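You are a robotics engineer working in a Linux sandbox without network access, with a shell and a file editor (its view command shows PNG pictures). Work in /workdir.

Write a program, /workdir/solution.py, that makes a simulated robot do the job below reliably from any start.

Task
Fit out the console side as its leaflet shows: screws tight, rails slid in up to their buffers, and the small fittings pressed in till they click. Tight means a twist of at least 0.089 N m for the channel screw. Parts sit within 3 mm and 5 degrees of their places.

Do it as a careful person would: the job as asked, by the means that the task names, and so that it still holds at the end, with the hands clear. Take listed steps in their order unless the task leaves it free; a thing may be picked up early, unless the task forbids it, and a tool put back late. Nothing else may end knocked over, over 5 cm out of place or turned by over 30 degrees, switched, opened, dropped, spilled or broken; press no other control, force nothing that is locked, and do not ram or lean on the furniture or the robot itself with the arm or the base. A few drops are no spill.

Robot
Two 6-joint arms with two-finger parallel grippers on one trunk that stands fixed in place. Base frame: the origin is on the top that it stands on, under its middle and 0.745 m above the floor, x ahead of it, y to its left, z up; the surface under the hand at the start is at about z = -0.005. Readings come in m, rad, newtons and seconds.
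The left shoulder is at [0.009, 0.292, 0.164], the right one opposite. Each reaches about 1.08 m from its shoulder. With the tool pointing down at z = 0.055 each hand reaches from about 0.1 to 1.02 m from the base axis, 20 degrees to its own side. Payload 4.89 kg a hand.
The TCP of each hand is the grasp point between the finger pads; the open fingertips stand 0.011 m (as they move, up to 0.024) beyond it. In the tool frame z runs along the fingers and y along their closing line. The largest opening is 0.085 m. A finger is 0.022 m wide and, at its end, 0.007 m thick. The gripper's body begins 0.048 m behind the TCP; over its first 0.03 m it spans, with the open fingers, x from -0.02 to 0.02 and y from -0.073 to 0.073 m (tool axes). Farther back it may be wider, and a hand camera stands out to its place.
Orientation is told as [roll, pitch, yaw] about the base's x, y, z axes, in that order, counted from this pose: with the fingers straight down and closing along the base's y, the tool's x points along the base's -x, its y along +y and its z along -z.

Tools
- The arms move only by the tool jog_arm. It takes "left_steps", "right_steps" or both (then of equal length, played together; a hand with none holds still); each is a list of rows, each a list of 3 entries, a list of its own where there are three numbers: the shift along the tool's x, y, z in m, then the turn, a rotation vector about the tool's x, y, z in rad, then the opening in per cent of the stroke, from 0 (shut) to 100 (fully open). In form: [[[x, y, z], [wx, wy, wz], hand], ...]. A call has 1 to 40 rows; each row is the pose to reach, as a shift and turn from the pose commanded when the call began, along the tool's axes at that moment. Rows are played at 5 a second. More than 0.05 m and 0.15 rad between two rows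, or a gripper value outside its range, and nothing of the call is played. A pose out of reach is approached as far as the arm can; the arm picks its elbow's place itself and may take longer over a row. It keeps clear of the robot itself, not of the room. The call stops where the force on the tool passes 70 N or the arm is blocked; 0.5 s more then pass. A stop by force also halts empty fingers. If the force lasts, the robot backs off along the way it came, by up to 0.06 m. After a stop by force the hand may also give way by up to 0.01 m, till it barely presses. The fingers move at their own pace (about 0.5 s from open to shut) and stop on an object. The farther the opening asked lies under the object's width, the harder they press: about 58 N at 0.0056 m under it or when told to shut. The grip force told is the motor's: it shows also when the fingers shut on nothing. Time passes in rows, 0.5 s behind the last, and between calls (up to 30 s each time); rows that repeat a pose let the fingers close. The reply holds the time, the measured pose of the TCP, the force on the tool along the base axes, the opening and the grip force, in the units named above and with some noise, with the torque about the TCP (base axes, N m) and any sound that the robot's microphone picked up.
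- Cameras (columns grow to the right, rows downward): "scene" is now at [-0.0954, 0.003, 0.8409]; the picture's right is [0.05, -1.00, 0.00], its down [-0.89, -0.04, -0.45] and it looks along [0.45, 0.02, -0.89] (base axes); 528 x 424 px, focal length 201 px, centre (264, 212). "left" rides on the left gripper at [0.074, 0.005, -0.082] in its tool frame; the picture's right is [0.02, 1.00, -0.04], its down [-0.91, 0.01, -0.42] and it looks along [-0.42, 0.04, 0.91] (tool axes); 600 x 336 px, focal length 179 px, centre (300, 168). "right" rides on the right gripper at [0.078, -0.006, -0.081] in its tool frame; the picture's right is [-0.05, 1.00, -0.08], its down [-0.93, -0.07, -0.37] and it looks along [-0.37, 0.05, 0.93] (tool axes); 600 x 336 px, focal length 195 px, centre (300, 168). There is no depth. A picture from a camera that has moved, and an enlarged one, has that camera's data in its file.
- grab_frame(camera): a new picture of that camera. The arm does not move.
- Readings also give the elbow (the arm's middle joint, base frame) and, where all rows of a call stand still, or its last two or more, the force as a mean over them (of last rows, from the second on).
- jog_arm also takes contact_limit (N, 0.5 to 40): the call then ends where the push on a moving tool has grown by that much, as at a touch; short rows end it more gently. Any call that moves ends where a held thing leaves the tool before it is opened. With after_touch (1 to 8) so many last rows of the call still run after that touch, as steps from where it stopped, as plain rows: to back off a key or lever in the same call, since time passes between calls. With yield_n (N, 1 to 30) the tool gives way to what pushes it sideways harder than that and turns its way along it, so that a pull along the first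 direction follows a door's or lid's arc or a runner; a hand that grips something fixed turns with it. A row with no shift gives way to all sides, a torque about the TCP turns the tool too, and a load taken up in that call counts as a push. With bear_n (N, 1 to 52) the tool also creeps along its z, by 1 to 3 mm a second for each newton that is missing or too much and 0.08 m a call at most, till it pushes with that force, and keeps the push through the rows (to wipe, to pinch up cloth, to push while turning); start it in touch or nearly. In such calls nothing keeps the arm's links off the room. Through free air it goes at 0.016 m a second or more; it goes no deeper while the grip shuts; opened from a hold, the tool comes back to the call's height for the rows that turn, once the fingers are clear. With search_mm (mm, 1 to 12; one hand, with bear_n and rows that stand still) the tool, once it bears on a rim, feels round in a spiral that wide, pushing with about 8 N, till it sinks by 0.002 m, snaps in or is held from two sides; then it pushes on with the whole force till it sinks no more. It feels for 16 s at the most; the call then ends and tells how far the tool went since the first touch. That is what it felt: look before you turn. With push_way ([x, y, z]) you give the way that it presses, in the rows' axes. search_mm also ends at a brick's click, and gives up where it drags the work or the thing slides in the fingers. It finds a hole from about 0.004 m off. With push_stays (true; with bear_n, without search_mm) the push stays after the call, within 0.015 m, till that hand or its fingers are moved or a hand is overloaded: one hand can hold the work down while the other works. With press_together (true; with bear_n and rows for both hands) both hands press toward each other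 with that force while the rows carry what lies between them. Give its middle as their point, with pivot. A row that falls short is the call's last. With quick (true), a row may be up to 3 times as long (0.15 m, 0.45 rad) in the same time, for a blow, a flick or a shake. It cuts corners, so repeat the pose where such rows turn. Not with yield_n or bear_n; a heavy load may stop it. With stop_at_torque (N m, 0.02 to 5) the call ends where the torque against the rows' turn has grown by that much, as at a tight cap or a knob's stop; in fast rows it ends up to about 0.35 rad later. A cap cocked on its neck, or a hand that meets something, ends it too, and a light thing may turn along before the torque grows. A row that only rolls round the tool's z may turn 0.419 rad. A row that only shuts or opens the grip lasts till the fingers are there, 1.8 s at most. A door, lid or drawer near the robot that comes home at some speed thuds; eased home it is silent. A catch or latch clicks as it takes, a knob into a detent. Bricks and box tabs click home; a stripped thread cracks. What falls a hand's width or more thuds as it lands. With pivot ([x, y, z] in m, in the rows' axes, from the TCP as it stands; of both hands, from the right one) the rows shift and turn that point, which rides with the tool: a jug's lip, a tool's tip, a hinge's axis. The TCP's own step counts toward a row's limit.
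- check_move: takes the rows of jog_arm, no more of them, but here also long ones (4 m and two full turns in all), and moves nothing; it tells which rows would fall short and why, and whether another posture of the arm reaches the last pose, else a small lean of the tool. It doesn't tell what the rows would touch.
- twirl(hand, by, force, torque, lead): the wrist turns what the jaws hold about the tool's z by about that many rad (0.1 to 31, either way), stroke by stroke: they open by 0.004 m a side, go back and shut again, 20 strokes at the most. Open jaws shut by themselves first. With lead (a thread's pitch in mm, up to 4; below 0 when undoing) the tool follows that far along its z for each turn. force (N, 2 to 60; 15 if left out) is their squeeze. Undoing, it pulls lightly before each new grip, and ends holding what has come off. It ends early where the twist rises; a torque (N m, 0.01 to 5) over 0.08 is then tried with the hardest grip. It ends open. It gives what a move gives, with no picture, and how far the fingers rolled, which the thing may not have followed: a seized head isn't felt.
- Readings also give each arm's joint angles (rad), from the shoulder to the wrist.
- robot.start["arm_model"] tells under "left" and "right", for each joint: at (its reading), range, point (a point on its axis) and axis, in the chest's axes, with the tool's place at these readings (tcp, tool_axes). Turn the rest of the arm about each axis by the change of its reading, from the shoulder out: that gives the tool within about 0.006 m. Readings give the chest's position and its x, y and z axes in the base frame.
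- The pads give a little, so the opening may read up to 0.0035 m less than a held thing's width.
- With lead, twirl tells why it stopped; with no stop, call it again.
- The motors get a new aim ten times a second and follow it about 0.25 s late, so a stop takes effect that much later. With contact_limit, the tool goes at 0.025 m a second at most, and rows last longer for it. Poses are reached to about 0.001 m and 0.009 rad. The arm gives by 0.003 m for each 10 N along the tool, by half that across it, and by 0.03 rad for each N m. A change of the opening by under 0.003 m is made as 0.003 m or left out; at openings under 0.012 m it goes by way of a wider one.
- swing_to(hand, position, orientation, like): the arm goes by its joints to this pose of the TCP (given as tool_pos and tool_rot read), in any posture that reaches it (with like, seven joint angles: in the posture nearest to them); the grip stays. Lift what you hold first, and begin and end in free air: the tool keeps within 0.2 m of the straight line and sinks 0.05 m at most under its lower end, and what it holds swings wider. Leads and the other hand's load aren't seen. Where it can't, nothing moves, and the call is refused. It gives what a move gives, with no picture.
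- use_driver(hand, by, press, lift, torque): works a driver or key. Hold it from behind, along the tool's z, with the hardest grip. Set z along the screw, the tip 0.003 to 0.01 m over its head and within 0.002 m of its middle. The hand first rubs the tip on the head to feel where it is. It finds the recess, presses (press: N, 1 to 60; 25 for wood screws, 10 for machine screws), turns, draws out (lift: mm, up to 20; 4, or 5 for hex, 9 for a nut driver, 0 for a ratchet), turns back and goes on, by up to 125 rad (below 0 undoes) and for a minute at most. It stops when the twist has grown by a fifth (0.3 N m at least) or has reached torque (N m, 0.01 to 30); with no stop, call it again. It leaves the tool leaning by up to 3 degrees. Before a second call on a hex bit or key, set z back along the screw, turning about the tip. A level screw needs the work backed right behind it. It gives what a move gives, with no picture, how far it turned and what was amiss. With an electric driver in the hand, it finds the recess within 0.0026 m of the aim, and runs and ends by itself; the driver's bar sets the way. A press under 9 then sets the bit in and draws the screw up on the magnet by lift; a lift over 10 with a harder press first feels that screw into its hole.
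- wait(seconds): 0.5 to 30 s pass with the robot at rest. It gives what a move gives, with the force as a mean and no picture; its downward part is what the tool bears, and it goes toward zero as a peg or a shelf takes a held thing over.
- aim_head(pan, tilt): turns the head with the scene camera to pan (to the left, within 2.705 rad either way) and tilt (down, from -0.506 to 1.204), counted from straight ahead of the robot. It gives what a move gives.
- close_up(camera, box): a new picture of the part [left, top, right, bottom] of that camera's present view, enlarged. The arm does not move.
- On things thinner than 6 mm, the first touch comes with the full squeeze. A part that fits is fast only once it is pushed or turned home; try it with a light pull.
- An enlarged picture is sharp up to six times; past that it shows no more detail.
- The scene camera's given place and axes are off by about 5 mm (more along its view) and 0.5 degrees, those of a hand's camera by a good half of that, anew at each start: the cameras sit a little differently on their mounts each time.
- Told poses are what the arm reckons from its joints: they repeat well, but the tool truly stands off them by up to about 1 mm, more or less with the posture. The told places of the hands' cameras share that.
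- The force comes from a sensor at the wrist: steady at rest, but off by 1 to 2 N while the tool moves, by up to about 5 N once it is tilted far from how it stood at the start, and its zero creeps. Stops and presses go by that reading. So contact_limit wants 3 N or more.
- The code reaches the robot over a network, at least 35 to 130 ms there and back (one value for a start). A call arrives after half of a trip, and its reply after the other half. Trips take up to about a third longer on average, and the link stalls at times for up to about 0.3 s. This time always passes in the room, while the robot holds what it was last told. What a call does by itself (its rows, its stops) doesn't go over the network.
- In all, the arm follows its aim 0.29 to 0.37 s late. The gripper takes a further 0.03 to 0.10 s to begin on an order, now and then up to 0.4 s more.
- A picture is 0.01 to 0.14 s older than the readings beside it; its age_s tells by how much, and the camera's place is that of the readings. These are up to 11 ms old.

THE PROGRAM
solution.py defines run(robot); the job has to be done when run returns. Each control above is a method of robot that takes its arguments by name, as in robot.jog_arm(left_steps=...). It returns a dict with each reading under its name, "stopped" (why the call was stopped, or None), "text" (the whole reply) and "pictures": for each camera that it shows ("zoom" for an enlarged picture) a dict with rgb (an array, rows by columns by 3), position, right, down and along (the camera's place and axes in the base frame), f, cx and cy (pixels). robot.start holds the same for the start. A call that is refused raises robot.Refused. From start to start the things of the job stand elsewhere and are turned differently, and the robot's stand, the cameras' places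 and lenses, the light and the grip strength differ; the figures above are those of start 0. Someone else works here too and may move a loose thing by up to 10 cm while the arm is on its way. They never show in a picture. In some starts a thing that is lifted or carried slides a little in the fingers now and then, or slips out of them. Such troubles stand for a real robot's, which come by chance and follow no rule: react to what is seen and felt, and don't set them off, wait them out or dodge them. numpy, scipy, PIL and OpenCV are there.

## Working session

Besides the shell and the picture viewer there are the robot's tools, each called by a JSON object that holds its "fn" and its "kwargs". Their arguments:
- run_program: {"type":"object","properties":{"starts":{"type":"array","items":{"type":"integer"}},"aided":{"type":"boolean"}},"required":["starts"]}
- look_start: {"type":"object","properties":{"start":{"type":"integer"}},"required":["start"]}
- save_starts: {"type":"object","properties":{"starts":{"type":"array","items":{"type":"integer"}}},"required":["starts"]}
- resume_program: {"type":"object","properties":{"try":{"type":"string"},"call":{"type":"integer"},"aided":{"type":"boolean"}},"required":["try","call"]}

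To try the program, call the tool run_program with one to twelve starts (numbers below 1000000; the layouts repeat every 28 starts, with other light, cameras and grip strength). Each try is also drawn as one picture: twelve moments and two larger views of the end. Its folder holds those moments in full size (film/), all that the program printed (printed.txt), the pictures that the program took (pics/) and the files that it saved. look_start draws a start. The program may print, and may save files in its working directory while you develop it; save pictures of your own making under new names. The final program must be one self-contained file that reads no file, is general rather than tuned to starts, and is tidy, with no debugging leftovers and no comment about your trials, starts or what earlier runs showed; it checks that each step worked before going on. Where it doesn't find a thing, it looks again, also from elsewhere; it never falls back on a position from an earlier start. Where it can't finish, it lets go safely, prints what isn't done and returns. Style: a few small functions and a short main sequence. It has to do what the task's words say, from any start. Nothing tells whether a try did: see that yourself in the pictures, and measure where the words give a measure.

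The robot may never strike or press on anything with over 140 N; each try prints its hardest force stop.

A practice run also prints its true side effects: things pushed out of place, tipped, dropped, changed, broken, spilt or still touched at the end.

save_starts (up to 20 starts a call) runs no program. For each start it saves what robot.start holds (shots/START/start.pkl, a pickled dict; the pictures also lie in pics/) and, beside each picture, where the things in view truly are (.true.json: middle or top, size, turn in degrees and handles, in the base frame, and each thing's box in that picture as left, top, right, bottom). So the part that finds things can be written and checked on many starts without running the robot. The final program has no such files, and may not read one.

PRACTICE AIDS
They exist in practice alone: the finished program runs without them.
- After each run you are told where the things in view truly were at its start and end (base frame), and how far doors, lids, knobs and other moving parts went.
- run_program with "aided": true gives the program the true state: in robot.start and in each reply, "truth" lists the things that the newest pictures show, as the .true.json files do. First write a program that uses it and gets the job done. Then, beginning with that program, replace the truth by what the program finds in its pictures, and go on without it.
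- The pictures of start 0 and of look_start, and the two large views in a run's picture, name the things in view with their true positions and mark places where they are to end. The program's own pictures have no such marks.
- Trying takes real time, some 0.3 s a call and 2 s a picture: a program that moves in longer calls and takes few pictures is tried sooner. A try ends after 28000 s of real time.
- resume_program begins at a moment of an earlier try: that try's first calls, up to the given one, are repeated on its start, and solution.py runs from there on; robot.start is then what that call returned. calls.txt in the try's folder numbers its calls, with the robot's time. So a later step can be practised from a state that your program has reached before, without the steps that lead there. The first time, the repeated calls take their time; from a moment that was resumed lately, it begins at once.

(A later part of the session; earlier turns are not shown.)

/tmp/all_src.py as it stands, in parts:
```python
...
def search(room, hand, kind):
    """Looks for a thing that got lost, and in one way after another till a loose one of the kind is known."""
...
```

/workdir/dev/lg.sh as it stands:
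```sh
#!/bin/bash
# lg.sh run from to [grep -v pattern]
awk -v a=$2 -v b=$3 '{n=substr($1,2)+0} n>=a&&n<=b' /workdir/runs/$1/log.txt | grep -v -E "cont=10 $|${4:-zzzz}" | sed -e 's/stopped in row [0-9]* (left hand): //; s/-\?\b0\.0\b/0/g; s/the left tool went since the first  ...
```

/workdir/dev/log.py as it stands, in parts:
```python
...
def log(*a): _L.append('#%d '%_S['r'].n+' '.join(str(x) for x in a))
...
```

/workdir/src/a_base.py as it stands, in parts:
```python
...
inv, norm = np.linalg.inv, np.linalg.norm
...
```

{"fn": "run_program", "kwargs": {"starts": [515,520,524,525,526,527,533,536,544,545,549,551], "aided": true}}

```text
start 515: the program ran to its end; ended at 1283 s after 857 calls; force stops 0; side effects: none; picture: runs/082_start515/film.png
truly, at the start (base frame, m): runner channel middle [0.18, 0.397, 0.01], turned -97.0 degrees; runner rail middle [0.35, 0.411, 0.019], turned -79.0 degrees; runner channel middle [0.272, 0.41, 0.01], turned -84.0 degrees; runner rail middle [0.442, 0.391, 0.019], turned -97.0 degrees; runner buffer middle [0.296, -0.137, 0.023], turned -99.0 degrees; release catch middle [0.32, -0.196, 0.018], turned -90.0 degrees; panel clip middle [0.276, -0.256, 0.018], turned 0.0 degrees; runner buffer middle [0.278, -0.182, 0.023], turned -98.0 degrees; release catch middle [0.32, -0.286, 0.018], turned -90.0 degrees; panel clip middle [0.275, -0.321, 0.018], turned 0.0 degrees; channel screw middle [0.228, -0.166, 0.015], turned -90.0 degrees; channel screw middle [0.228, -0.216, 0.015], turned -90.0 degrees; channel screw middle [0.228, -0.266, 0.015], turned -90.0 degrees; channel screw middle [0.227, -0.316, 0.015], turned -90.0 degrees; fluted dowel middle [0.185, -0.141, 0.016], turned -90.0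 degrees; fluted dowel middle [0.185, -0.181, 0.016], turned -90.0 degrees
truly, at the end (base frame, m): runner channel middle [0.346, 0.094, 0.043], turned -90.0 degrees; runner rail middle [0.256, 0.104, 0.054], turned -90.0 degrees; runner channel middle [0.256, 0.094, 0.043], turned -90.0 degrees; runner rail middle [0.346, 0.103, 0.054], turned -90.0 degrees; runner buffer middle [0.256, -0.019, 0.052], turned -90.0 degrees; release catch middle [0.256, 0.154, 0.059], turned -90.0 degrees; panel clip middle [0.255, -0.057, 0.044], turned 90.0 degrees; runner buffer middle [0.346, -0.019, 0.052], turned -90.0 degrees; release catch middle [0.346, 0.153, 0.059], turned -90.0 degrees; panel clip middle [0.345, -0.058, 0.044], turned 90.0 degrees; fluted dowel middle [0.409, 0.183, 0.041], turned -101.0 degrees; fluted dowel middle [0.408, 0.073, 0.043], turned -92.0 degrees; fluted dowel middle [0.407, -0.037, 0.042], turned -94.0 degrees; console side leaflet middle [0.59, 0.162, 0.13], turned -84.0 degrees; console side middle [0.301, 0.073, 0.03], turned -90.0 degrees; cross screwdriver middle [0.544, -0.148, 0.098], turned -106.0 degrees
truly, parts that move: way bar (green end pushed in: it drives in; red: o slides from -5 (shut) to 5 (open) mm: 5 at the start, 5 to 5 on the way, 5 at the end
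The console side is fitted out.
calls 857 cpu 83 real 1480

start 520: the program ran to its end; ended at 1364 s after 836 calls; force stops 0; side effects: none; picture: runs/082_start520/film.png
truly, at the start (base frame, m): runner channel middle [0.174, 0.233, 0.003], turned -77.0 degrees; runner rail middle [0.362, 0.282, 0.013], turned -82.0 degrees; runner channel middle [0.251, 0.244, 0.003], turned -78.0 degrees; runner rail middle [0.426, 0.256, 0.013], turned -83.0 degrees; runner buffer middle [0.349, -0.292, 0.017], turned -92.0 degrees; release catch middle [0.384, -0.35, 0.012], turned -84.0 degrees; panel clip middle [0.347, -0.414, 0.012], turned 6.0 degrees; runner buffer middle [0.328, -0.34, 0.017], turned -85.0 degrees; release catch middle [0.394, -0.439, 0.012], turned -84.0 degrees; panel clip middle [0.354, -0.479, 0.012], turned 6.0 degrees; fluted dowel middle [0.244, -0.31, 0.01], turned -84.0 degrees; fluted dowel middle [0.248, -0.35, 0.01], turned -84.0 degrees; electric cross screwdriver middle [0.502, -0.426, 0.15], turned -101.0 degrees; console side leaflet middle [0.587, 0.047, 0.123], turned -84.0 degrees; way bar (green end pushed in: it drives in; red: o middle [0.497, -0.425, 0.099], slid to 0.005 (shut -0.005, open 0.005); cross screwdriver middle [0.519, -0.343, 0.092], turned -101.0 degrees
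truly, at the end (base frame, m): runner channel middle [0.377, -0.058, 0.036], turned -84.0 degrees; runner rail middle [0.375, -0.048, 0.048], turned -84.0 degrees; runner channel middle [0.287, -0.068, 0.036], turned -84.0 degrees; runner rail middle [0.286, -0.059, 0.048], turned -84.0 degrees; runner buffer middle [0.299, -0.18, 0.046], turned -84.0 degrees; release catch middle [0.281, -0.009, 0.052], turned -84.0 degrees; panel clip middle [0.304, -0.219, 0.038], turned 96.0 degrees; runner buffer middle [0.389, -0.171, 0.046], turned -84.0 degrees; release catch middle [0.37, 0.001, 0.052], turned -84.0 degrees; panel clip middle [0.393, -0.209, 0.038], turned 96.0 degrees; fluted dowel middle [0.428, 0.037, 0.035], turned -79.0 degrees; fluted dowel middle [0.44, -0.072, 0.035], turned -82.0 degrees; fluted dowel middle [0.452, -0.182, 0.035], turned -87.0 degrees; console side leaflet middle [0.587, 0.047, 0.123], turned -84.0 degrees; console side middle [0.334, -0.084, 0.024], turned -84.0 degrees; cross screwdriver middle [0.519, -0.343, 0.092], turned -101.0 degrees
truly, parts that move: way bar (green end pushed in: it drives in; red: o slides from -5 (shut) to 5 (open) mm: 5 at the start, 5 to 5 on the way, 5 at the end; electric cross screwdriver shaft turns from 0 (shut) to 360 (open) degrees: 0.1 at the start, -7596.5 to 0.1 on the way, -7596.5 at the end
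#149 not taken screw w19.2 True
#156 not taken screw w19.2 True
#362 not taken buffer w35.6 True
The console side is fitted out.
calls 836 cpu 84 real 1623

start 524: the program ran to its end; ended at 1251 s after 820 calls; force stops 0; side effects: none; picture: runs/082_start524/film.png
truly, at the start (base frame, m): runner channel middle [0.192, 0.388, 0.009], turned -89.0 degrees; runner rail middle [0.362, 0.399, 0.018], turned -91.0 degrees; runner channel middle [0.277, 0.38, 0.009], turned -81.0 degrees; runner rail middle [0.437, 0.41, 0.018], turned -85.0 degrees; runner buffer middle [0.363, -0.144, 0.022], turned -92.0 degrees; release catch middle [0.391, -0.206, 0.017], turned -85.0 degrees; panel clip middle [0.352, -0.269, 0.017], turned 5.0 degrees; runner buffer middle [0.339, -0.224, 0.022], turned -105.0 degrees; release catch middle [0.399, -0.295, 0.017], turned -85.0 degrees; panel clip middle [0.358, -0.334, 0.017], turned 5.0 degrees; channel screw middle [0.297, -0.184, 0.014], turned -85.0 degrees; channel screw middle [0.301, -0.234, 0.014], turned -85.0 degrees; fluted dowel middle [0.251, -0.163, 0.015], turned -85.0 degrees; fluted dowel middle [0.255, -0.203, 0.015], turned -85.0 degrees; fluted dowel middle [0.258, -0.242, 0.015], turned -85.0 degrees; fluted dowel middle [0.262, -0.282, 0.015], turned -85.0 degrees
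truly, at the end (base frame, m): runner channel middle [0.39, 0.086, 0.042], turned -85.0 degrees; runner rail middle [0.299, 0.087, 0.053], turned -85.0 degrees; runner channel middle [0.3, 0.078, 0.042], turned -85.0 degrees; runner rail middle [0.388, 0.095, 0.053], turned -85.0 degrees; runner buffer middle [0.31, -0.034, 0.051], turned -85.0 degrees; release catch middle [0.295, 0.137, 0.058], turned -85.0 degrees; panel clip middle [0.313, -0.073, 0.043], turned 95.0 degrees; runner buffer middle [0.399, -0.027, 0.051], turned -85.0 degrees; release catch middle [0.384, 0.145, 0.058], turned -85.0 degrees; panel clip middle [0.403, -0.065, 0.043], turned 95.0 degrees; channel screw middle [0.294, 0.148, 0.036], turned -138.0 degrees; fluted dowel middle [0.444, 0.18, 0.04], turned -89.0 degrees; fluted dowel middle [0.453, 0.07, 0.04], turned -83.0 degrees; fluted dowel middle [0.463, -0.039, 0.042], turned -80.0 degrees; console side leaflet middle [0.617, 0.148, 0.129], turned -79.0 degrees; console side middle [0.347, 0.061, 0.029], turned -85.0 degrees
truly, parts that move: way bar (green end pushed in: it drives in; red: o slides from -5 (shut) to 5 (open) mm: 5 at the start, 5 to 5 on the way, 5 at the end; electric cross screwdriver shaft turns from 0 (shut) to 360 (open) degrees: 0.1 at the start, 0.1 to 0.1 on the way, 0.1 at the end
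The console side is fitted out.
calls 820 cpu 81 real 1465

start 525: the program ran to its end; ended at 1354 s after 972 calls; force stops 0; side effects: none; picture: runs/082_start525/film.png
truly, at the start (base frame, m): runner channel middle [0.241, 0.393, 0.004], turned -98.0 degrees; runner rail middle [0.41, 0.361, 0.013], turned -92.0 degrees; runner channel middle [0.309, 0.377, 0.004], turned -100.0 degrees; runner rail middle [0.485, 0.37, 0.013], turned -97.0 degrees; runner buffer middle [0.305, -0.178, 0.018], turned -73.0 degrees; release catch middle [0.322, -0.223, 0.012], turned -96.0 degrees; panel clip middle [0.272, -0.278, 0.012], turned -6.0 degrees; runner buffer middle [0.278, -0.219, 0.018], turned -96.0 degrees; release catch middle [0.313, -0.313, 0.012], turned -96.0 degrees; panel clip middle [0.265, -0.343, 0.012], turned -6.0 degrees; fluted dowel middle [0.193, -0.155, 0.01], turned -96.0 degrees; fluted dowel middle [0.189, -0.195, 0.01], turned -96.0 degrees; fluted dowel middle [0.185, -0.234, 0.01], turned -96.0 degrees; electric cross screwdriver middle [0.399, -0.362, 0.15], turned -121.0 degrees; console side leaflet middle [0.595, 0.065, 0.124], turned -93.0 degrees; cross screwdriver middle [0.443, -0.29, 0.092], turned -121.0 degrees
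truly, at the end (base frame, m): runner channel middle [0.375, 0.063, 0.037], turned -96.0 degrees; runner rail middle [0.286, 0.082, 0.048], turned -96.0 degrees; runner channel middle [0.286, 0.072, 0.037], turned -96.0 degrees; runner rail middle [0.376, 0.073, 0.048], turned -96.0 degrees; runner buffer middle [0.275, -0.04, 0.046], turned -96.0 degrees; release catch middle [0.291, 0.131, 0.053], turned -96.0 degrees; panel clip middle [0.271, -0.079, 0.038], turned 84.0 degrees; runner buffer middle [0.364, -0.049, 0.046], turned -96.0 degrees; release catch middle [0.381, 0.123, 0.053], turned -96.0 degrees; panel clip middle [0.36, -0.088, 0.038], turned 84.0 degrees; channel screw middle [0.293, 0.142, 0.031], turned -151.0 degrees; channel screw middle [0.281, 0.028, 0.031], turned -146.0 degrees; fluted dowel middle [0.446, 0.146, 0.035], turned -95.0 degrees; fluted dowel middle [0.435, 0.037, 0.036], turned -100.0 degrees; fluted dowel middle [0.424, -0.073, 0.036], turned -97.0 degrees; console side leaflet middle [0.595, 0.065, 0.124], turned -93.0 degrees
truly, parts that move: way bar (green end pushed in: it drives in; red: o slides from -5 (shut) to 5 (open) mm: 5 at the start, 5 to 5 on the way, 5 at the end
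#154 not taken channel w55.1 True
#715 STOP stopped in row 18 (left hand): the held thing left the tool; the commanded pose is now the measured one
#715 TROUBLE the left arm was stopped in row 18 (left hand): the held thing left the tool; the commanded pose is 
A fresh attempt with the dowel: the left arm was stopped in row 18 (left hand): the held thing left the tool; the commanded pose is now the measured one.
The console side is fitted out.
calls 972 cpu 122 real 1576

start 526: the program ran to its end; ended at 1276 s after 875 calls; force stops 0; side effects: none; picture: runs/082_start526/film.png
truly, at the start (base frame, m): runner channel middle [0.223, 0.394, 0.005], turned -89.0 degrees; runner rail middle [0.404, 0.359, 0.014], turned -92.0 degrees; runner channel middle [0.334, 0.377, 0.005], turned -92.0 degrees; runner rail middle [0.473, 0.377, 0.014], turned -88.0 degrees; runner buffer middle [0.262, -0.166, 0.019], turned -96.0 degrees; release catch middle [0.319, -0.222, 0.013], turned -95.0 degrees; panel clip middle [0.27, -0.278, 0.013], turned -5.0 degrees; runner buffer middle [0.28, -0.235, 0.019], turned -99.0 degrees; release catch middle [0.311, -0.311, 0.013], turned -95.0 degrees; panel clip middle [0.265, -0.343, 0.013], turned -5.0 degrees; channel screw middle [0.229, -0.184, 0.01], turned -95.0 degrees; electric cross screwdriver middle [0.431, -0.331, 0.151], turned -77.0 degrees; way bar (green end pushed in: it drives in; red: o middle [0.427, -0.332, 0.101], slid to 0.005 (shut -0.005, open 0.005); cross screwdriver middle [0.413, -0.249, 0.093], turned -77.0 degrees; console side leaflet middle [0.589, 0.036, 0.125], turned -100.0 degrees; electric cross screwdriver shaft middle [0.432, -0.33, 0.047], turned to 0.1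 degrees (shut 0.0, open 360.0)
truly, at the end (base frame, m): runner channel middle [0.367, 0.066, 0.038], turned -95.0 degrees; runner rail middle [0.277, 0.083, 0.05], turned -95.0 degrees; runner channel middle [0.277, 0.073, 0.038], turned -95.0 degrees; runner rail middle [0.367, 0.075, 0.05], turned -95.0 degrees; runner buffer middle [0.268, -0.039, 0.047], turned -95.0 degrees; release catch middle [0.372, 0.125, 0.054], turned -95.0 degrees; panel clip middle [0.265, -0.078, 0.039], turned 85.0 degrees; runner buffer middle [0.358, -0.046, 0.047], turned -95.0 degrees; release catch middle [0.281, 0.132, 0.054], turned -95.0 degrees; panel clip middle [0.354, -0.085, 0.039], turned 85.0 degrees; fluted dowel middle [0.436, 0.15, 0.037], turned -90.0 degrees; fluted dowel middle [0.427, 0.04, 0.036], turned -99.0 degrees; fluted dowel middle [0.418, -0.069, 0.037], turned -96.0 degrees; console side leaflet middle [0.589, 0.036, 0.125], turned -100.0 degrees; console side middle [0.32, 0.049, 0.025], turned -95.0 degrees; cross screwdriver middle [0.413, -0.249, 0.093], turned -77.0 degrees
truly, parts that move: way bar (green end pushed in: it drives in; red: o slides from -5 (shut) to 5 (open) mm: 5 at the start, 5 to 5 on the way, 5 at the end; electric cross screwdriver shaft turns from 0 (shut) to 360 (open) degrees: 0.1 at the start, -7527.7 to 0.1 on the way, -7527.7 at the end
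The console side is fitted out.
calls 875 cpu 83 real 1510

start 527: the program ran to its end; ended at 1230 s after 829 calls; force stops 0; side effects: none; picture: runs/082_start527/film.png
truly, at the start (base frame, m): runner channel middle [0.195, 0.39, 0.009], turned -68.0 degrees; runner rail middle [0.385, 0.396, 0.018], turned -71.0 degrees; runner channel middle [0.288, 0.393, 0.009], turned -67.0 degrees; runner rail middle [0.461, 0.426, 0.018], turned -82.0 degrees; runner buffer middle [0.385, -0.137, 0.023], turned -77.0 degrees; release catch middle [0.411, -0.197, 0.017], turned -84.0 degrees; panel clip middle [0.374, -0.261, 0.017], turned 6.0 degrees; runner buffer middle [0.367, -0.189, 0.023], turned -79.0 degrees; release catch middle [0.42, -0.286, 0.017], turned -84.0 degrees; panel clip middle [0.38, -0.326, 0.017], turned 6.0 degrees; channel screw middle [0.316, -0.177, 0.014], turned -84.0 degrees; channel screw middle [0.322, -0.227, 0.014], turned -84.0 degrees; fluted dowel middle [0.271, -0.156, 0.015], turned -84.0 degrees; fluted dowel middle [0.275, -0.196, 0.015], turned -84.0 degrees; fluted dowel middle [0.279, -0.236, 0.015], turned -84.0 degrees; fluted dowel middle [0.284, -0.276, 0.015], turned -84.0 degrees
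truly, at the end (base frame, m): runner channel middle [0.405, 0.095, 0.042], turned -84.0 degrees; runner rail middle [0.314, 0.094, 0.054], turned -84.0 degrees; runner channel middle [0.315, 0.085, 0.042], turned -84.0 degrees; runner rail middle [0.403, 0.105, 0.054], turned -84.0 degrees; runner buffer middle [0.327, -0.027, 0.052], turned -84.0 degrees; release catch middle [0.309, 0.144, 0.058], turned -84.0 degrees; panel clip middle [0.331, -0.066, 0.044], turned 96.0 degrees; runner buffer middle [0.417, -0.018, 0.052], turned -84.0 degrees; release catch middle [0.398, 0.154, 0.058], turned -84.0 degrees; panel clip middle [0.421, -0.056, 0.044], turned 96.0 degrees; channel screw middle [0.308, 0.155, 0.037], turned -132.0 degrees; fluted dowel middle [0.457, 0.19, 0.042], turned -85.0 degrees; fluted dowel middle [0.469, 0.08, 0.041], turned -80.0 degrees; fluted dowel middle [0.48, -0.029, 0.041], turned -89.0 degrees; console side middle [0.362, 0.069, 0.029], turned -84.0 degrees; console side leaflet middle [0.619, 0.294, 0.129], turned -83.0 degrees
truly, parts that move: way bar (green end pushed in: it drives in; red: o slides from -5 (shut) to 5 (open) mm: 5 at the start, 5 to 5 on the way, 5 at the end; electric cross screwdriver shaft turns from 0 (shut) to 360 (open) degrees: 0.1 at the start, -7495.3 to 0.1 on the way, -7495.3 at the end
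The console side is fitted out.
calls 829 cpu 82 real 1457

start 533: the program ran to its end; ended at 2933 s after 1419 calls; force stops 0; side effects: none; picture: runs/082_start533/film.png
truly, at the start (base frame, m): runner channel middle [0.182, 0.4, 0.003], turned -87.0 degrees; runner rail middle [0.348, 0.404, 0.012], turned -98.0 degrees; runner channel middle [0.274, 0.405, 0.003], turned -94.0 degrees; runner rail middle [0.426, 0.404, 0.012], turned -85.0 degrees; runner buffer middle [0.281, -0.175, 0.017], turned -84.0 degrees; release catch middle [0.321, -0.199, 0.011], turned -91.0 degrees; panel clip middle [0.276, -0.258, 0.011], turned -1.0 degrees; runner buffer middle [0.267, -0.215, 0.017], turned -86.0 degrees; release catch middle [0.319, -0.289, 0.011], turned -91.0 degrees; panel clip middle [0.274, -0.323, 0.011], turned -1.0 degrees; channel screw middle [0.23, -0.167, 0.008], turned -91.0 degrees; fluted dowel middle [0.187, -0.141, 0.009], turned -91.0 degrees; fluted dowel middle [0.186, -0.181, 0.009], turned -91.0 degrees; fluted dowel middle [0.185, -0.221, 0.009], turned -91.0 degrees; fluted dowel middle [0.185, -0.261, 0.009], turned -91.0 degrees; fluted dowel middle [0.184, -0.301, 0.009], turned -91.0 degrees
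truly, at the end (base frame, m): runner channel middle [0.352, 0.091, 0.036], turned -91.0 degrees; runner rail middle [0.261, 0.102, 0.048], turned -91.0 degrees; runner channel middle [0.262, 0.093, 0.036], turned -91.0 degrees; runner rail middle [0.352, 0.1, 0.048], turned -91.0 degrees; runner buffer middle [0.259, -0.02, 0.046], turned -91.0 degrees; release catch middle [0.262, 0.152, 0.052], turned -91.0 degrees; panel clip middle [0.276, -0.258, 0.011], turned -1.0 degrees; runner buffer middle [0.349, -0.022, 0.046], turned -91.0 degrees; release catch middle [0.215, -0.047, 0.054], turned -49.0 degrees; panel clip middle [0.274, -0.323, 0.011], turned -1.0 degrees; fluted dowel middle [0.187, -0.141, 0.009], turned -91.0 degrees; console side middle [0.306, 0.071, 0.023], turned -91.0 degrees; electric cross screwdriver middle [0.51, -0.268, 0.149], turned -128.0 degrees; electric cross screwdriver shaft middle [0.51, -0.27, 0.046], turned to -7546.2 degrees (shut 0.0, open 360.0); cross screwdriver middle [0.562, -0.205, 0.091], turned -129.0 degrees; tool block middle [0.536, -0.237, 0.025], turned -129.0 degrees
truly, parts that move: way bar (green end pushed in: it drives in; red: o slides from -5 (shut) to 5 (open) mm: 5 at the start, 5 to 5 on the way, 5 at the end; electric cross screwdriver shaft turns from 0 (shut) to 360 (open) degrees: 0.1 at the start, -7546.2 to 0.1 on the way, -7546.2 at the end
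#478 STOP stopped in row 5 (left hand): the held thing left the tool; the commanded pose is now the measured one
#478 TROUBLE the left arm was stopped in row 5 (left hand): the held thing left the tool; the commanded pose is n
A fresh attempt with the rail: the left arm was stopped in row 5 (left hand): the held thing left the tool; the commanded pose is now the measured one.
#617 STOP stopped in row 10 (left hand): the held thing left the tool; the commanded pose is now the measured one
#617 TROUBLE the left arm was stopped in row 10 (left hand): the held thing left the tool; the commanded pose is 
A fresh attempt with the catch: the left arm was stopped in row 10 (left hand): the held thing left the tool; the commanded pose is now the measured one.
#824 not taken catch w22.0 False
#940 TROUBLE no catch is to be seen
A fresh attempt with the catch: no catch is to be seen.
#1056 TROUBLE no catch is to be seen
A fresh attempt with the catch: no catch is to be seen.
A fresh attempt with the catch: no catch is to be seen.
A fresh attempt with the catch: no catch is to be seen.
Stopped: no catch is to be seen. Not done: the fitting of each catch, clip, dowel.
calls 1419 cpu 1346 real 3347

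start 536: the program ran to its end; ended at 1281 s after 855 calls; force stops 0; side effects: none; picture: runs/082_start536/film.png
truly, at the start (base frame, m): runner channel middle [0.186, 0.399, 0.004], turned -81.0 degrees; runner rail middle [0.324, 0.408, 0.013], turned -81.0 degrees; runner channel middle [0.256, 0.406, 0.004], turned -85.0 degrees; runner rail middle [0.398, 0.459, 0.012], turned -62.0 degrees; runner buffer middle [0.265, -0.145, 0.018], turned -86.0 degrees; release catch middle [0.327, -0.193, 0.012], turned -87.0 degrees; panel clip middle [0.287, -0.255, 0.012], turned 3.0 degrees; runner buffer middle [0.284, -0.185, 0.018], turned -95.0 degrees; release catch middle [0.332, -0.283, 0.012], turned -87.0 degrees; panel clip middle [0.29, -0.32, 0.012], turned 3.0 degrees; console side leaflet middle [0.584, 0.176, 0.124], turned -92.0 degrees; electric cross screwdriver middle [0.441, -0.323, 0.15], turned -72.0 degrees; cross screwdriver middle [0.416, -0.243, 0.092], turned -72.0 degrees; way bar (green end pushed in: it drives in; red: o middle [0.437, -0.325, 0.1], slid to 0.005 (shut -0.005, open 0.005); tool block middle [0.429, -0.282, 0.026], turned -72.0 degrees; console side middle [0.292, 0.075, 0.024], turned -87.0 degrees
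truly, at the end (base frame, m): runner channel middle [0.335, 0.099, 0.037], turned -87.0 degrees; runner rail middle [0.245, 0.102, 0.049], turned -87.0 degrees; runner channel middle [0.246, 0.093, 0.037], turned -87.0 degrees; runner rail middle [0.335, 0.108, 0.049], turned -86.0 degrees; runner buffer middle [0.252, -0.019, 0.047], turned -87.0 degrees; release catch middle [0.243, 0.152, 0.053], turned -87.0 degrees; panel clip middle [0.254, -0.058, 0.039], turned 93.0 degrees; runner buffer middle [0.342, -0.014, 0.046], turned -86.0 degrees; release catch middle [0.332, 0.158, 0.053], turned -86.0 degrees; panel clip middle [0.344, -0.053, 0.039], turned 93.0 degrees; fluted dowel middle [0.392, 0.191, 0.036], turned -89.0 degrees; fluted dowel middle [0.399, 0.081, 0.035], turned -84.0 degrees; fluted dowel middle [0.405, -0.029, 0.036], turned -83.0 degrees; console side leaflet middle [0.584, 0.176, 0.124], turned -92.0 degrees; console side middle [0.292, 0.075, 0.024], turned -87.0 degrees; cross screwdriver middle [0.416, -0.243, 0.092], turned -72.0 degrees
truly, parts that move: way bar (green end pushed in: it drives in; red: o slides from -5 (shut) to 5 (open) mm: 5 at the start, 5 to 5 on the way, 5 at the end; electric cross screwdriver shaft turns from 0 (shut) to 360 (open) degrees: 0.1 at the start, 0.1 to 0.1 on the way, 0.1 at the end
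The console side is fitted out.
calls 855 cpu 82 real 1510

start 544: the program ran to its end; ended at 1308 s after 868 calls; force stops 0; side effects: none; picture: runs/082_start544/film.png
truly, at the start (base frame, m): runner channel middle [0.061, 0.21, 0.004], turned -83.0 degrees; runner rail middle [0.224, 0.241, 0.013], turned -79.0 degrees; runner channel middle [0.14, 0.232, 0.004], turned -84.0 degrees; runner rail middle [0.294, 0.264, 0.013], turned -79.0 degrees; runner buffer middle [0.286, -0.294, 0.018], turned -71.0 degrees; release catch middle [0.326, -0.349, 0.012], turned -77.0 degrees; panel clip middle [0.297, -0.417, 0.012], turned 13.0 degrees; runner buffer middle [0.277, -0.335, 0.018], turned -88.0 degrees; panel clip middle [0.311, -0.48, 0.012], turned 13.0 degrees; console side leaflet middle [0.489, 0.087, 0.124], turned -74.0 degrees; cross screwdriver middle [0.503, -0.322, 0.092], turned -109.0 degrees; electric cross screwdriver middle [0.475, -0.402, 0.15], turned -109.0 degrees; way bar (green end pushed in: it drives in; red: o middle [0.47, -0.4, 0.099], slid to 0.005 (shut -0.005, open 0.005); tool block middle [0.49, -0.361, 0.026], turned -109.0 degrees; electric cross screwdriver shaft middle [0.476, -0.401, 0.046], turned to 0.1 degrees (shut 0.0, open 360.0); console side middle [0.246, -0.09, 0.024], turned -77.0 degrees
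truly, at the end (base frame, m): runner channel middle [0.285, -0.06, 0.037], turned -77.0 degrees; runner rail middle [0.283, -0.051, 0.048], turned -77.0 degrees; runner channel middle [0.197, -0.08, 0.037], turned -77.0 degrees; runner rail middle [0.195, -0.071, 0.048], turned -77.0 degrees; runner buffer middle [0.223, -0.19, 0.046], turned -77.0 degrees; release catch middle [0.184, -0.022, 0.053], turned -77.0 degrees; panel clip middle [0.231, -0.228, 0.038], turned 103.0 degrees; runner buffer middle [0.31, -0.17, 0.046], turned -77.0 degrees; release catch middle [0.272, -0.002, 0.053], turned -77.0 degrees; panel clip middle [0.319, -0.208, 0.038], turned 103.0 degrees; channel screw middle [0.181, -0.012, 0.031], turned -115.0 degrees; fluted dowel middle [0.325, 0.041, 0.035], turned -70.0 degrees; fluted dowel middle [0.35, -0.066, 0.036], turned -71.0 degrees; console side leaflet middle [0.489, 0.087, 0.124], turned -74.0 degrees; console side middle [0.246, -0.09, 0.024], turned -77.0 degrees; cross screwdriver middle [0.503, -0.322, 0.092], turned -109.0 degrees
truly, parts that move: way bar (green end pushed in: it drives in; red: o slides from -5 (shut) to 5 (open) mm: 5 at the start, 5 to 5 on the way, 5 at the end; electric cross screwdriver shaft turns from 0 (shut) to 360 (open) degrees: 0.1 at the start, -1907.2 to 0.1 on the way, -1907.2 at the end
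The console side is fitted out.
calls 868 cpu 87 real 1550

start 545: the program ran to its end; ended at 1337 s after 866 calls; force stops 0; side effects: none; picture: runs/082_start545/film.png
truly, at the start (base frame, m): runner channel middle [0.19, 0.402, 0.008], turned -100.0 degrees; runner rail middle [0.361, 0.406, 0.018], turned -83.0 degrees; runner channel middle [0.279, 0.4, 0.008], turned -89.0 degrees; runner rail middle [0.448, 0.381, 0.018], turned -103.0 degrees; runner buffer middle [0.273, -0.138, 0.022], turned -103.0 degrees; release catch middle [0.317, -0.2, 0.017], turned -92.0 degrees; panel clip middle [0.271, -0.259, 0.017], turned -2.0 degrees; runner buffer middle [0.273, -0.199, 0.022], turned -92.0 degrees; release catch middle [0.315, -0.29, 0.017], turned -92.0 degrees; panel clip middle [0.27, -0.324, 0.017], turned -2.0 degrees; electric cross screwdriver middle [0.532, -0.249, 0.155], turned -107.0 degrees; console side leaflet middle [0.614, 0.131, 0.128], turned -92.0 degrees; cross screwdriver middle [0.558, -0.169, 0.097], turned -107.0 degrees; way bar (green end pushed in: it drives in; red: o middle [0.528, -0.247, 0.104], slid to 0.005 (shut -0.005, open 0.005); electric cross screwdriver shaft middle [0.533, -0.249, 0.051], turned to 0.1 degrees (shut 0.0, open 360.0); tool block middle [0.546, -0.208, 0.031], turned -107.0 degrees
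truly, at the end (base frame, m): runner channel middle [0.349, 0.09, 0.041], turned -91.0 degrees; runner rail middle [0.349, 0.099, 0.053], turned -91.0 degrees; runner channel middle [0.259, 0.092, 0.041], turned -92.0 degrees; runner rail middle [0.259, 0.101, 0.053], turned -92.0 degrees; runner buffer middle [0.256, -0.021, 0.051], turned -91.0 degrees; release catch middle [0.261, 0.151, 0.057], turned -92.0 degrees; panel clip middle [0.255, -0.06, 0.043], turned 89.0 degrees; runner buffer middle [0.346, -0.023, 0.051], turned -92.0 degrees; release catch middle [0.351, 0.149, 0.057], turned -91.0 degrees; panel clip middle [0.345, -0.062, 0.043], turned 90.0 degrees; fluted dowel middle [0.413, 0.177, 0.04], turned -88.0 degrees; fluted dowel middle [0.411, 0.067, 0.039], turned -97.0 degrees; fluted dowel middle [0.408, -0.043, 0.04], turned -92.0 degrees; console side leaflet middle [0.614, 0.131, 0.128], turned -92.0 degrees; console side middle [0.304, 0.07, 0.029], turned -91.0 degrees; cross screwdriver middle [0.557, -0.169, 0.097], turned -107.0 degrees
truly, parts that move: way bar (green end pushed in: it drives in; red: o slides from -5 (shut) to 5 (open) mm: 5 at the start, 5 to 5 on the way, 5 at the end; electric cross screwdriver shaft turns from 0 (shut) to 360 (open) degrees: 0.1 at the start, -7524.5 to 0.1 on the way, -7524.5 at the end
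The console side is fitted out.
calls 866 cpu 79 real 1534

start 549: the program ran to its end; ended at 1469 s after 1046 calls; force stops 0; side effects: none; picture: runs/082_start549/film.png
truly, at the start (base frame, m): runner channel middle [0.196, 0.392, 0.003], turned -87.0 degrees; runner rail middle [0.341, 0.396, 0.012], turned -88.0 degrees; runner channel middle [0.275, 0.398, 0.003], turned -90.0 degrees; runner rail middle [0.422, 0.396, 0.012], turned -80.0 degrees; runner buffer middle [0.305, -0.142, 0.017], turned -87.0 degrees; release catch middle [0.324, -0.204, 0.011], turned -89.0 degrees; panel clip middle [0.281, -0.264, 0.011], turned 1.0 degrees; runner buffer middle [0.283, -0.188, 0.017], turned -131.0 degrees; release catch middle [0.325, -0.294, 0.011], turned -89.0 degrees; panel clip middle [0.282, -0.329, 0.011], turned 1.0 degrees; electric cross screwdriver middle [0.462, -0.302, 0.149], turned -75.0 degrees; way bar (green end pushed in: it drives in; red: o middle [0.457, -0.303, 0.099], slid to 0.005 (shut -0.005, open 0.005); console side leaflet middle [0.593, 0.1, 0.123], turned -85.0 degrees; cross screwdriver middle [0.441, -0.22, 0.091], turned -75.0 degrees; electric cross screwdriver shaft middle [0.463, -0.301, 0.046], turned to 0.1 degrees (shut 0.0, open 360.0); tool block middle [0.452, -0.26, 0.025], turned -75.0 degrees
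truly, at the end (base frame, m): runner channel middle [0.344, 0.087, 0.036], turned -89.0 degrees; runner rail middle [0.253, 0.095, 0.048], turned -89.0 degrees; runner channel middle [0.254, 0.086, 0.036], turned -89.0 degrees; runner rail middle [0.343, 0.097, 0.048], turned -89.0 degrees; runner buffer middle [0.256, -0.027, 0.046], turned -89.0 degrees; release catch middle [0.253, 0.145, 0.052], turned -89.0 degrees; panel clip middle [0.347, -0.065, 0.038], turned 91.0 degrees; runner buffer middle [0.346, -0.026, 0.046], turned -89.0 degrees; release catch middle [0.342, 0.147, 0.052], turned -89.0 degrees; panel clip middle [0.257, -0.066, 0.038], turned 91.0 degrees; channel screw middle [0.253, 0.156, 0.031], turned -138.0 degrees; fluted dowel middle [0.404, 0.177, 0.035], turned -94.0 degrees; fluted dowel middle [0.406, 0.067, 0.035], turned -89.0 degrees; fluted dowel middle [0.408, -0.043, 0.035], turned -85.0 degrees; console side leaflet middle [0.593, 0.1, 0.123], turned -85.0 degrees; console side middle [0.299, 0.065, 0.023], turned -89.0 degrees
truly, parts that move: way bar (green end pushed in: it drives in; red: o slides from -5 (shut) to 5 (open) mm: 5 at the start, 5 to 5 on the way, 5 at the end; electric cross screwdriver shaft turns from 0 (shut) to 360 (open) degrees: 0.1 at the start, 0.1 to 0.1 on the way, 0.1 at the end
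#589 not taken clip w25.5 False
#673 not taken clip w26.0 True
#679 not taken clip w26.0 False
#732 not taken clip w26.0 False
#786 not taken clip w26.0 True
The console side is fitted out.
calls 1046 cpu 183 real 1704

start 551: the program ran to its end; ended at 1332 s after 888 calls; force stops 0; side effects: none; picture: runs/082_start551/film.png
truly, at the start (base frame, m): runner channel middle [0.209, 0.388, 0.006], turned -94.0 degrees; runner rail middle [0.363, 0.377, 0.015], turned -94.0 degrees; runner channel middle [0.291, 0.388, 0.006], turned -100.0 degrees; runner rail middle [0.423, 0.383, 0.015], turned -91.0 degrees; runner buffer middle [0.27, -0.145, 0.02], turned -92.0 degrees; release catch middle [0.307, -0.207, 0.014], turned -92.0 degrees; panel clip middle [0.26, -0.265, 0.014], turned -2.0 degrees; runner buffer middle [0.271, -0.185, 0.02], turned -82.0 degrees; release catch middle [0.303, -0.297, 0.014], turned -92.0 degrees; panel clip middle [0.257, -0.33, 0.014], turned -2.0 degrees; channel screw middle [0.216, -0.173, 0.011], turned -92.0 degrees; channel screw middle [0.214, -0.223, 0.011], turned -92.0 degrees; fluted dowel middle [0.174, -0.146, 0.012], turned -92.0 degrees; fluted dowel middle [0.172, -0.186, 0.012], turned -92.0 degrees; fluted dowel middle [0.171, -0.226, 0.012], turned -92.0 degrees; fluted dowel middle [0.169, -0.266, 0.012], turned -92.0 degrees
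truly, at the end (base frame, m): runner channel middle [0.344, 0.082, 0.039], turned -92.0 degrees; runner rail middle [0.254, 0.095, 0.051], turned -93.0 degrees; runner channel middle [0.254, 0.086, 0.039], turned -93.0 degrees; runner rail middle [0.344, 0.091, 0.051], turned -92.0 degrees; runner buffer middle [0.249, -0.027, 0.049], turned -93.0 degrees; release catch middle [0.256, 0.145, 0.055], turned -92.0 degrees; panel clip middle [0.247, -0.066, 0.041], turned 88.0 degrees; runner buffer middle [0.339, -0.031, 0.048], turned -92.0 degrees; release catch middle [0.346, 0.141, 0.055], turned -92.0 degrees; panel clip middle [0.337, -0.069, 0.041], turned 88.0 degrees; channel screw middle [0.257, 0.156, 0.034], turned -145.0 degrees; fluted dowel middle [0.41, 0.169, 0.038], turned -88.0 degrees; fluted dowel middle [0.405, 0.059, 0.038], turned -89.0 degrees; fluted dowel middle [0.4, -0.051, 0.038], turned -97.0 degrees; console side leaflet middle [0.578, 0.165, 0.126], turned -86.0 degrees; console side middle [0.298, 0.063, 0.026], turned -93.0 degrees
truly, parts that move: way bar (green end pushed in: it drives in; red: o slides from -5 (shut) to 5 (open) mm: 5 at the start, 5 to 5 on the way, 5 at the end; electric cross screwdriver shaft turns from 0 (shut) to 360 (open) degrees: 0.1 at the start, -7512.3 to 0.1 on the way, -7512.3 at the end
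#384 not taken buffer w36.0 False
#737 STOP stopped in row 17 (left hand): the held thing left the tool; the commanded pose is now the measured one
#737 TROUBLE the left arm was stopped in row 17 (left hand): the held thing left the tool; the commanded pose is 
A fresh attempt with the dowel: the left arm was stopped in row 17 (left hand): the held thing left the tool; the commanded pose is now the measured one.
The console side is fitted out.
calls 888 cpu 99 real 1564
```

```bash
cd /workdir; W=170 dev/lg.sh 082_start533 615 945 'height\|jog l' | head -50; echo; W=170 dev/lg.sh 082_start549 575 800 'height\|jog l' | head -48
```

```text
#617 jog l [202.7 29.1 49.0] F [1 -1 -1] w0.0 the held thing left the tool
#617 !! STOP the held thing left the tool
#617 !! TROUBLE the left arm was the held thing left the tool
#630 CHANGES 2.4[215 26 -22] 0.5[346 18 -21] 0.2[312 283 -37]
#639 LOCATE catch 0.52 [212 26 -13 170 26] true[0.3 -0.5 0.6 -16.3]t171
#645 find dowel 0.93[255 -114] 0.89[334 -114] 0.89[294 -114] 0.87[214 -114] 0.87[374 -114] 0.74[414 -115] 0.53[381 -28] 0.43[381 -19] 0.39[317 -28]
#645 find dowel 0.91[255 -114] 0.89[334 -114] 0.88[294 -114] 0.86[374 -114] 0.84[214 -114] 0.72[414 -114] 0.52[381 -28] 0.41[381 -19] 0.40[317 -28]
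#661 PLAN catch at [212 26 -14 170 26] tool [221 27 1 45 0] c481 w31 goal [123 -85 21 90 -135] tool [130 -73 32 42 75]
#664 spot catch 0.42 [0.8 0.3 -0.2 0 0 0.1] true[-0.7 -0.8 0 -16.3]t171
#666 spot catch 0.61 [0.5 0.2 -0.1 0.1 0 0.5] true[-0.4 -0.8 0 -16.3]t171
#674 jog l [123.3 -85.2 23.6] F [0 0 0] w12.0 cont=5 touch
#685 LOCATE catch 0.14 [136 -81 26 114 100] true[-15.3 0.8 16.9 28.4]t90
#694 CHANGES 2.4[139 -59 4] 0.5[346 17 -21] 0.5[264 20 -21]
#703 LOCATE catch 0.57 [138 -66 6 89 22] true[0.1 0.3 -0.2 0.1]t90
#735 PLAN catch at [138 -66 6 89 22] tool [143 -64 24 0 22] c169 w43 goal [-55 -90 6 90 -90] tool [-55 -97 24 1 -90]
#738 spot catch 0.71 [-0.1 0 -0.1 0 -0.2 0] true[0.2 0.5 0 0]t90
#740 spot catch 0.70 [0 0 -0.1 0 -0.3 0] true[0.2 0.5 0.1 -0.2]t90
#748 jog l [-54.8 -89.5 6.1] F [0 -1 2] w44.0 cont=5 
#759 LOCATE catch 0.75 [-54 -89 5 92 -91] true[0.1 -0.3 0.1 1.0]t90
#775 PLAN catch at [-54 -89 7 92 -91] tool [-43 -94 22 60 -2] c307 w17 goal [123 -85 21 90 -135] tool [109 -77 33 31 135]
#778 spot catch 0.80 [-0.7 0 0.2 0 0.1 0] true[0.8 0.9 0 1.1]t90
#780 spot catch 0.47 [0.4 0 -0.1 0 -0.1 0] true[0.3 0.9 0 1.0]t90
#788 jog l [123.5 -83.5 23.8] F [0 -1 1] w18.0 cont=5 touch
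#799 LOCATE catch 0.36 [124 -85 21 90 -137] true[-0.5 0.1 0.7 126.8]t90
#809 CHANGES 1.5[124 -86 26] 0.5[264 20 -21] 0.5[348 18 -21]
#818 LOCATE catch 0.32 [124 -85 21 90 -140] true[-0.2 0.4 0.6 -125.7]t90
#821 PLAN catch at [360 20 -26 0 0] tool [360 20 -0 0 0] c1 w12 goal [-80 45 14 0 -0] tool [-80 45 40 0 -0]
#824 spot catch 0.02 [5.4 2.0 0 0 0 0.1] true[-245.9 -109.9 42.5 41.9]t90
#824 spot catch 0.01 [1.8 -1.9 0 0 0 -0.2] true[238.0 111.2 42.5 -137.7]t90
#824 !! not taken catch w22.0 False
#831 find catch
#831 find catch
#840 CHANGES 1.4[124 -86 26] 0.5[264 20 -21] 0.5[346 18 -21]
#849 LOCATE catch 0.33 [124 -85 21 90 -139] true[-0.4 0.4 0.7 -126.6]t90
#855 find catch
#855 find catch
#864 CHANGES 1.4[123 -86 26] 0.5[264 20 -21] 0.5[346 17 -21]
#873 LOCATE catch 0.35 [124 -85 21 90 -138] true[-0.5 0.1 0.7 -127.1]t90
#879 find catch
#879 find catch
#888 CHANGES 1.5[123 -86 26] 0.5[264 20 -21] 0.5[347 18 -21]
#897 LOCATE catch 0.31 [123 -85 22 90 -140] true[0.2 0.5 0.5 -126.0]t90
#903 find catch
#903 find catch
#912 CHANGES 1.5[124 -86 26] 0.5[264 20 -21] 0.5[347 18 -21]
#921 LOCATE catch 0.31 [124 -85 21 90 -139] true[-0.2 0.3 0.7 -126.4]t90
#930 LOCATE catch 0.02 [268 20 -26 159 -84] true[147.2 -119.9 -16.4 -30.4]t90
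#940 LOCATE catch 0.02 [359 20 -26 140 -83] true[-236.6 122.7 8.3 12.0]t90
#940 !! TROUBLE no catch is to be seen

#583 FOLLOW [299.3 64.5 -89.0] true [-0.5 0.7]
#583 PART clip
#586 PLAN clip at [329 -25 -26 0 0] tool [329 -25 4 0 0] c1 w16 goal [131 -45 0 0 90] tool [131 -45 30 0 90]
#589 spot clip 0.47 [-0.1 0.3 0 0 0 0.3] true[-0.9 0.5 -0.5 -0.7]t0
#589 !! not taken clip w25.5 False
#592 PLAN clip at [394 -25 -26 0 -0] tool [394 -25 4 0 -0] c1 w16 goal [131 -45 0 0 90] tool [131 -45 30 0 90]
#595 spot clip 0.52 [0.2 -0.2 0 0 0 0.6] true[-0.8 0.8 -0.5 -0.1]t0
#597 spot clip 0.86 [0.2 0.2 0 0 0 -0.1] true[-0.9 0.6 -0.5 -0.1]t0
#605 check_load clip 0.59 [0 -0.1 -0.7 0 0 0] true[0.2 0.4 0.5 0]t0
#607 jog l [131.1 -44.5 1.4] F [0 0 1] w16.0 cont=5 touch
#607 height 1.4
#607 height 1.4
#608 jog l [131.1 -44.9 1.3] F [2 0 11] w16.0 bear=10 
#609 jog l [131.1 -44.4 1.2] F [-0 2 21] w16.0 bear=20 
#615 jog l [132.0 -44.6 43.5] F [1 0 1] w0.0 cont=6 touch
#616 jog l [131.7 -44.6 43.3] F [0 0 10] w0.0 bear=10 
#617 jog l [131.3 -44.8 43.3] F [1 -0 19] w0.0 bear=20 
#618 jog l [131.6 -44.9 42.2] F [-1 3 32] w0.0 bear=30 heard: snap
#620 PART clip
#626 find clip 0.34[361 18] 0.31[269 18] 0.31[269 18] 0.31[269 18] 0.31[269 18] 0.31[269 18] 0.31[269 18] 0.31[269 18]
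#626 find clip 0.56[329 -24] 0.41[269 18] 0.40[269 18] 0.40[268 18]
#635 CHANGES 1.0[385 -23 -21] 0.2[-186 251 -30] 0.2[-8 225 -23]
#641 find clip 0.74[330 -25] 0.42[329 -31]
#641 find clip 0.66[330 -25]
#650 CHANGES 1.1[386 -23 -21]
#659 LOCATE clip 0.29 [391 -13 3 118 -64] true[64.9 -21.3 -8.7 63.9]t0
#665 find clip 0.31[328 -20]
#665 find clip 0.35[359 9] 0.32[328 -20]
#668 PLAN clip at [328 -20 -26 0 1] tool [328 -20 4 0 1] c1 w16 goal [131 45 0 0 90] tool [131 45 30 0 90]
#671 spot clip 0.55 [3.3 0.6 0 0 0 -0.9] true[-3.6 -5.0 -0.5 -0.2]t0
#673 spot clip 0.70 [-2.6 -5.6 0 0 0 0] true[-1.0 0.6 -0.5 -0.2]t0
#673 !! not taken clip w26.0 True
#676 PLAN clip at [329 -24 -26 0 0] tool [329 -24 4 0 0] c1 w16 goal [131 45 0 0 90] tool [131 45 30 0 90]
#679 spot clip 0.47 [0 0.3 0 0 0 0.6] true[-1.0 0.3 -0.5 -0.8]t0
#679 !! not taken clip w26.0 False
#686 find clip 0.52[329 -25] 0.35[361 19]
#686 find clip 0.55[329 -25] 0.37[269 18] 0.37[269 18] 0.30[361 19]
#695 CHANGES 1.0[386 -23 -21] 0.3[324 261 -37] 0.2[461 172 -37]
#701 find clip 0.73[329 -25] 0.47[329 -35]
#701 find clip 0.66[329 -25]
#711 CHANGES 1.0[386 -24 -21]
#720 LOCATE clip 0.25 [397 -31 -7 51 3] true[21.0 -25.9 -67.3 132.3]t0
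#726 find clip 0.31[329 -35]
#726 find clip 0.35[329 -34] 0.32[360 13]
#729 PLAN clip at [329 -34 -26 0 -1] tool [329 -34 4 0 -1] c1 w16 goal [131 45 0 0 90] tool [131 45 30 0 90]
#732 spot clip 0.44 [-0.2 3.8 0 0 0 1.2] true[-0.7 6.7 -0.5 -0.5]t0
#732 !! not taken clip w26.0 False
#739 find clip 0.59[329 -24] 0.35[361 18] 0.33[269 18] 0.33[269 18] 0.32[269 18] 0.32[269 18] 0.32[269 18] 0.32[269 18]
```

```bash
cd /workdir; cat > /tmp/c4.py <<'E'
import glob,re,collections,numpy as np
M=collections.defaultdict(list)
for f in sorted(glob.glob('/workdir/runs/0[5-8]*/log.txt')):
    if int(f.split('/')[-2][:3])<53: continue
    best={}
    for l in open(f):
        A=l.split()
        if len(A)>3 and A[1] in('spot','LOCATE') and A[2] not in('channel','rail','driver'):
            m=re.search(r'true\[(.*?)\]',l)
            e=np.linalg.norm(np.array(m[1].split(),float)[:3]) if m else -1
            key=(A[0],A[1],A[2]); best[key]=max(best.get(key,(-9,0)),(float(A[3]),e))
    for (n,w,k),(q,e) in best.items():
        M[w,k,'unlisted' if e<0 else 'right' if e<2.6 else 'near' if e<25 else 'false'].append(q)
for k,v in sorted(M.items()):
    v=sorted(v); print(*k,len(v),'low',v[:7] if k[2]=='right' else '', 'med',v[len(v)//2],'high',v[-9:] if k[2]!='right' else '')
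E
python3 /tmp/c4.py
```

```text
LOCATE buffer right 12 low [0.65, 0.66, 0.85, 0.9, 0.9, 1.0, 1.02] med 1.02 high 
LOCATE catch false 11 low  med 0.02 high [0.01, 0.01, 0.02, 0.02, 0.02, 0.02, 0.02, 0.02, 0.03]
LOCATE catch near 1 low  med 0.14 high [0.14]
LOCATE catch right 32 low [0.31, 0.31, 0.31, 0.31, 0.31, 0.31, 0.32] med 0.35 high 
LOCATE clip false 7 low  med 0.24 high [0.01, 0.11, 0.21, 0.24, 0.25, 0.29, 0.29]
LOCATE clip right 4 low [0.48, 0.61, 0.65, 0.69] med 0.65 high 
LOCATE dowel false 6 low  med 0.42 high [0.37, 0.39, 0.41, 0.42, 0.51, 0.67]
LOCATE dowel near 29 low  med 0.53 high [0.84, 0.84, 0.85, 0.86, 0.87, 0.9, 0.9, 0.9, 1.0]
LOCATE dowel right 69 low [0.51, 0.59, 0.61, 0.66, 0.67, 0.68, 0.68] med 0.89 high 
LOCATE dowel unlisted 6 low  med 0.37 high [0.01, 0.22, 0.3, 0.37, 0.48, 0.53]
LOCATE screw false 6 low  med 0.35 high [0.1, 0.24, 0.31, 0.35, 0.41, 0.42]
LOCATE screw right 7 low [0.59, 1.47, 1.53, 1.75, 2.44, 2.53, 2.53] med 1.75 high 
spot buffer false 4 low  med 0.0 high [0.0, 0.0, 0.0, 0.0]
spot buffer near 3 low  med 0.89 high [0.78, 0.89, 0.93]
spot buffer right 434 low [0.5, 0.79, 0.81, 0.92, 0.92, 1.09, 1.14] med 1.42 high 
spot catch false 1 low  med 0.02 high [0.02]
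spot catch near 2 low  med 1.04 high [0.67, 1.04]
spot catch right 422 low [0.42, 0.47, 0.61, 0.66, 0.7, 0.71, 0.71] med 1.07 high 
spot clip false 5 low  med 0.17 high [0.03, 0.09, 0.17, 0.45, 0.51]
spot clip near 4 low  med 0.54 high [0.3, 0.44, 0.54, 0.55]
spot clip right 408 low [0.47, 0.47, 0.52, 0.58, 0.6, 0.63, 0.66] med 1.24 high 
spot dowel false 99 low  med 0.48 high [0.95, 0.96, 0.96, 0.98, 1.02, 1.04, 1.12, 1.12, 1.13]
spot dowel near 130 low  med 0.84 high [1.56, 1.57, 1.57, 1.61, 1.67, 1.7, 1.71, 1.71, 1.73]
spot dowel right 1559 low [0.22, 0.44, 0.49, 0.53, 0.56, 0.56, 0.57] med 0.87 high 
spot dowel unlisted 146 low  med 0.5 high [0.92, 0.92, 0.94, 0.98, 1.02, 1.05, 1.13, 1.15, 1.16]
spot screw false 6 low  med 0.38 high [0.18, 0.29, 0.37, 0.38, 0.51, 0.56]
spot screw near 2 low  med 0.94 high [0.79, 0.94]
spot screw right 824 low [0.95, 1.01, 1.31, 1.32, 1.36, 1.36, 1.36] med 1.64 high 
```

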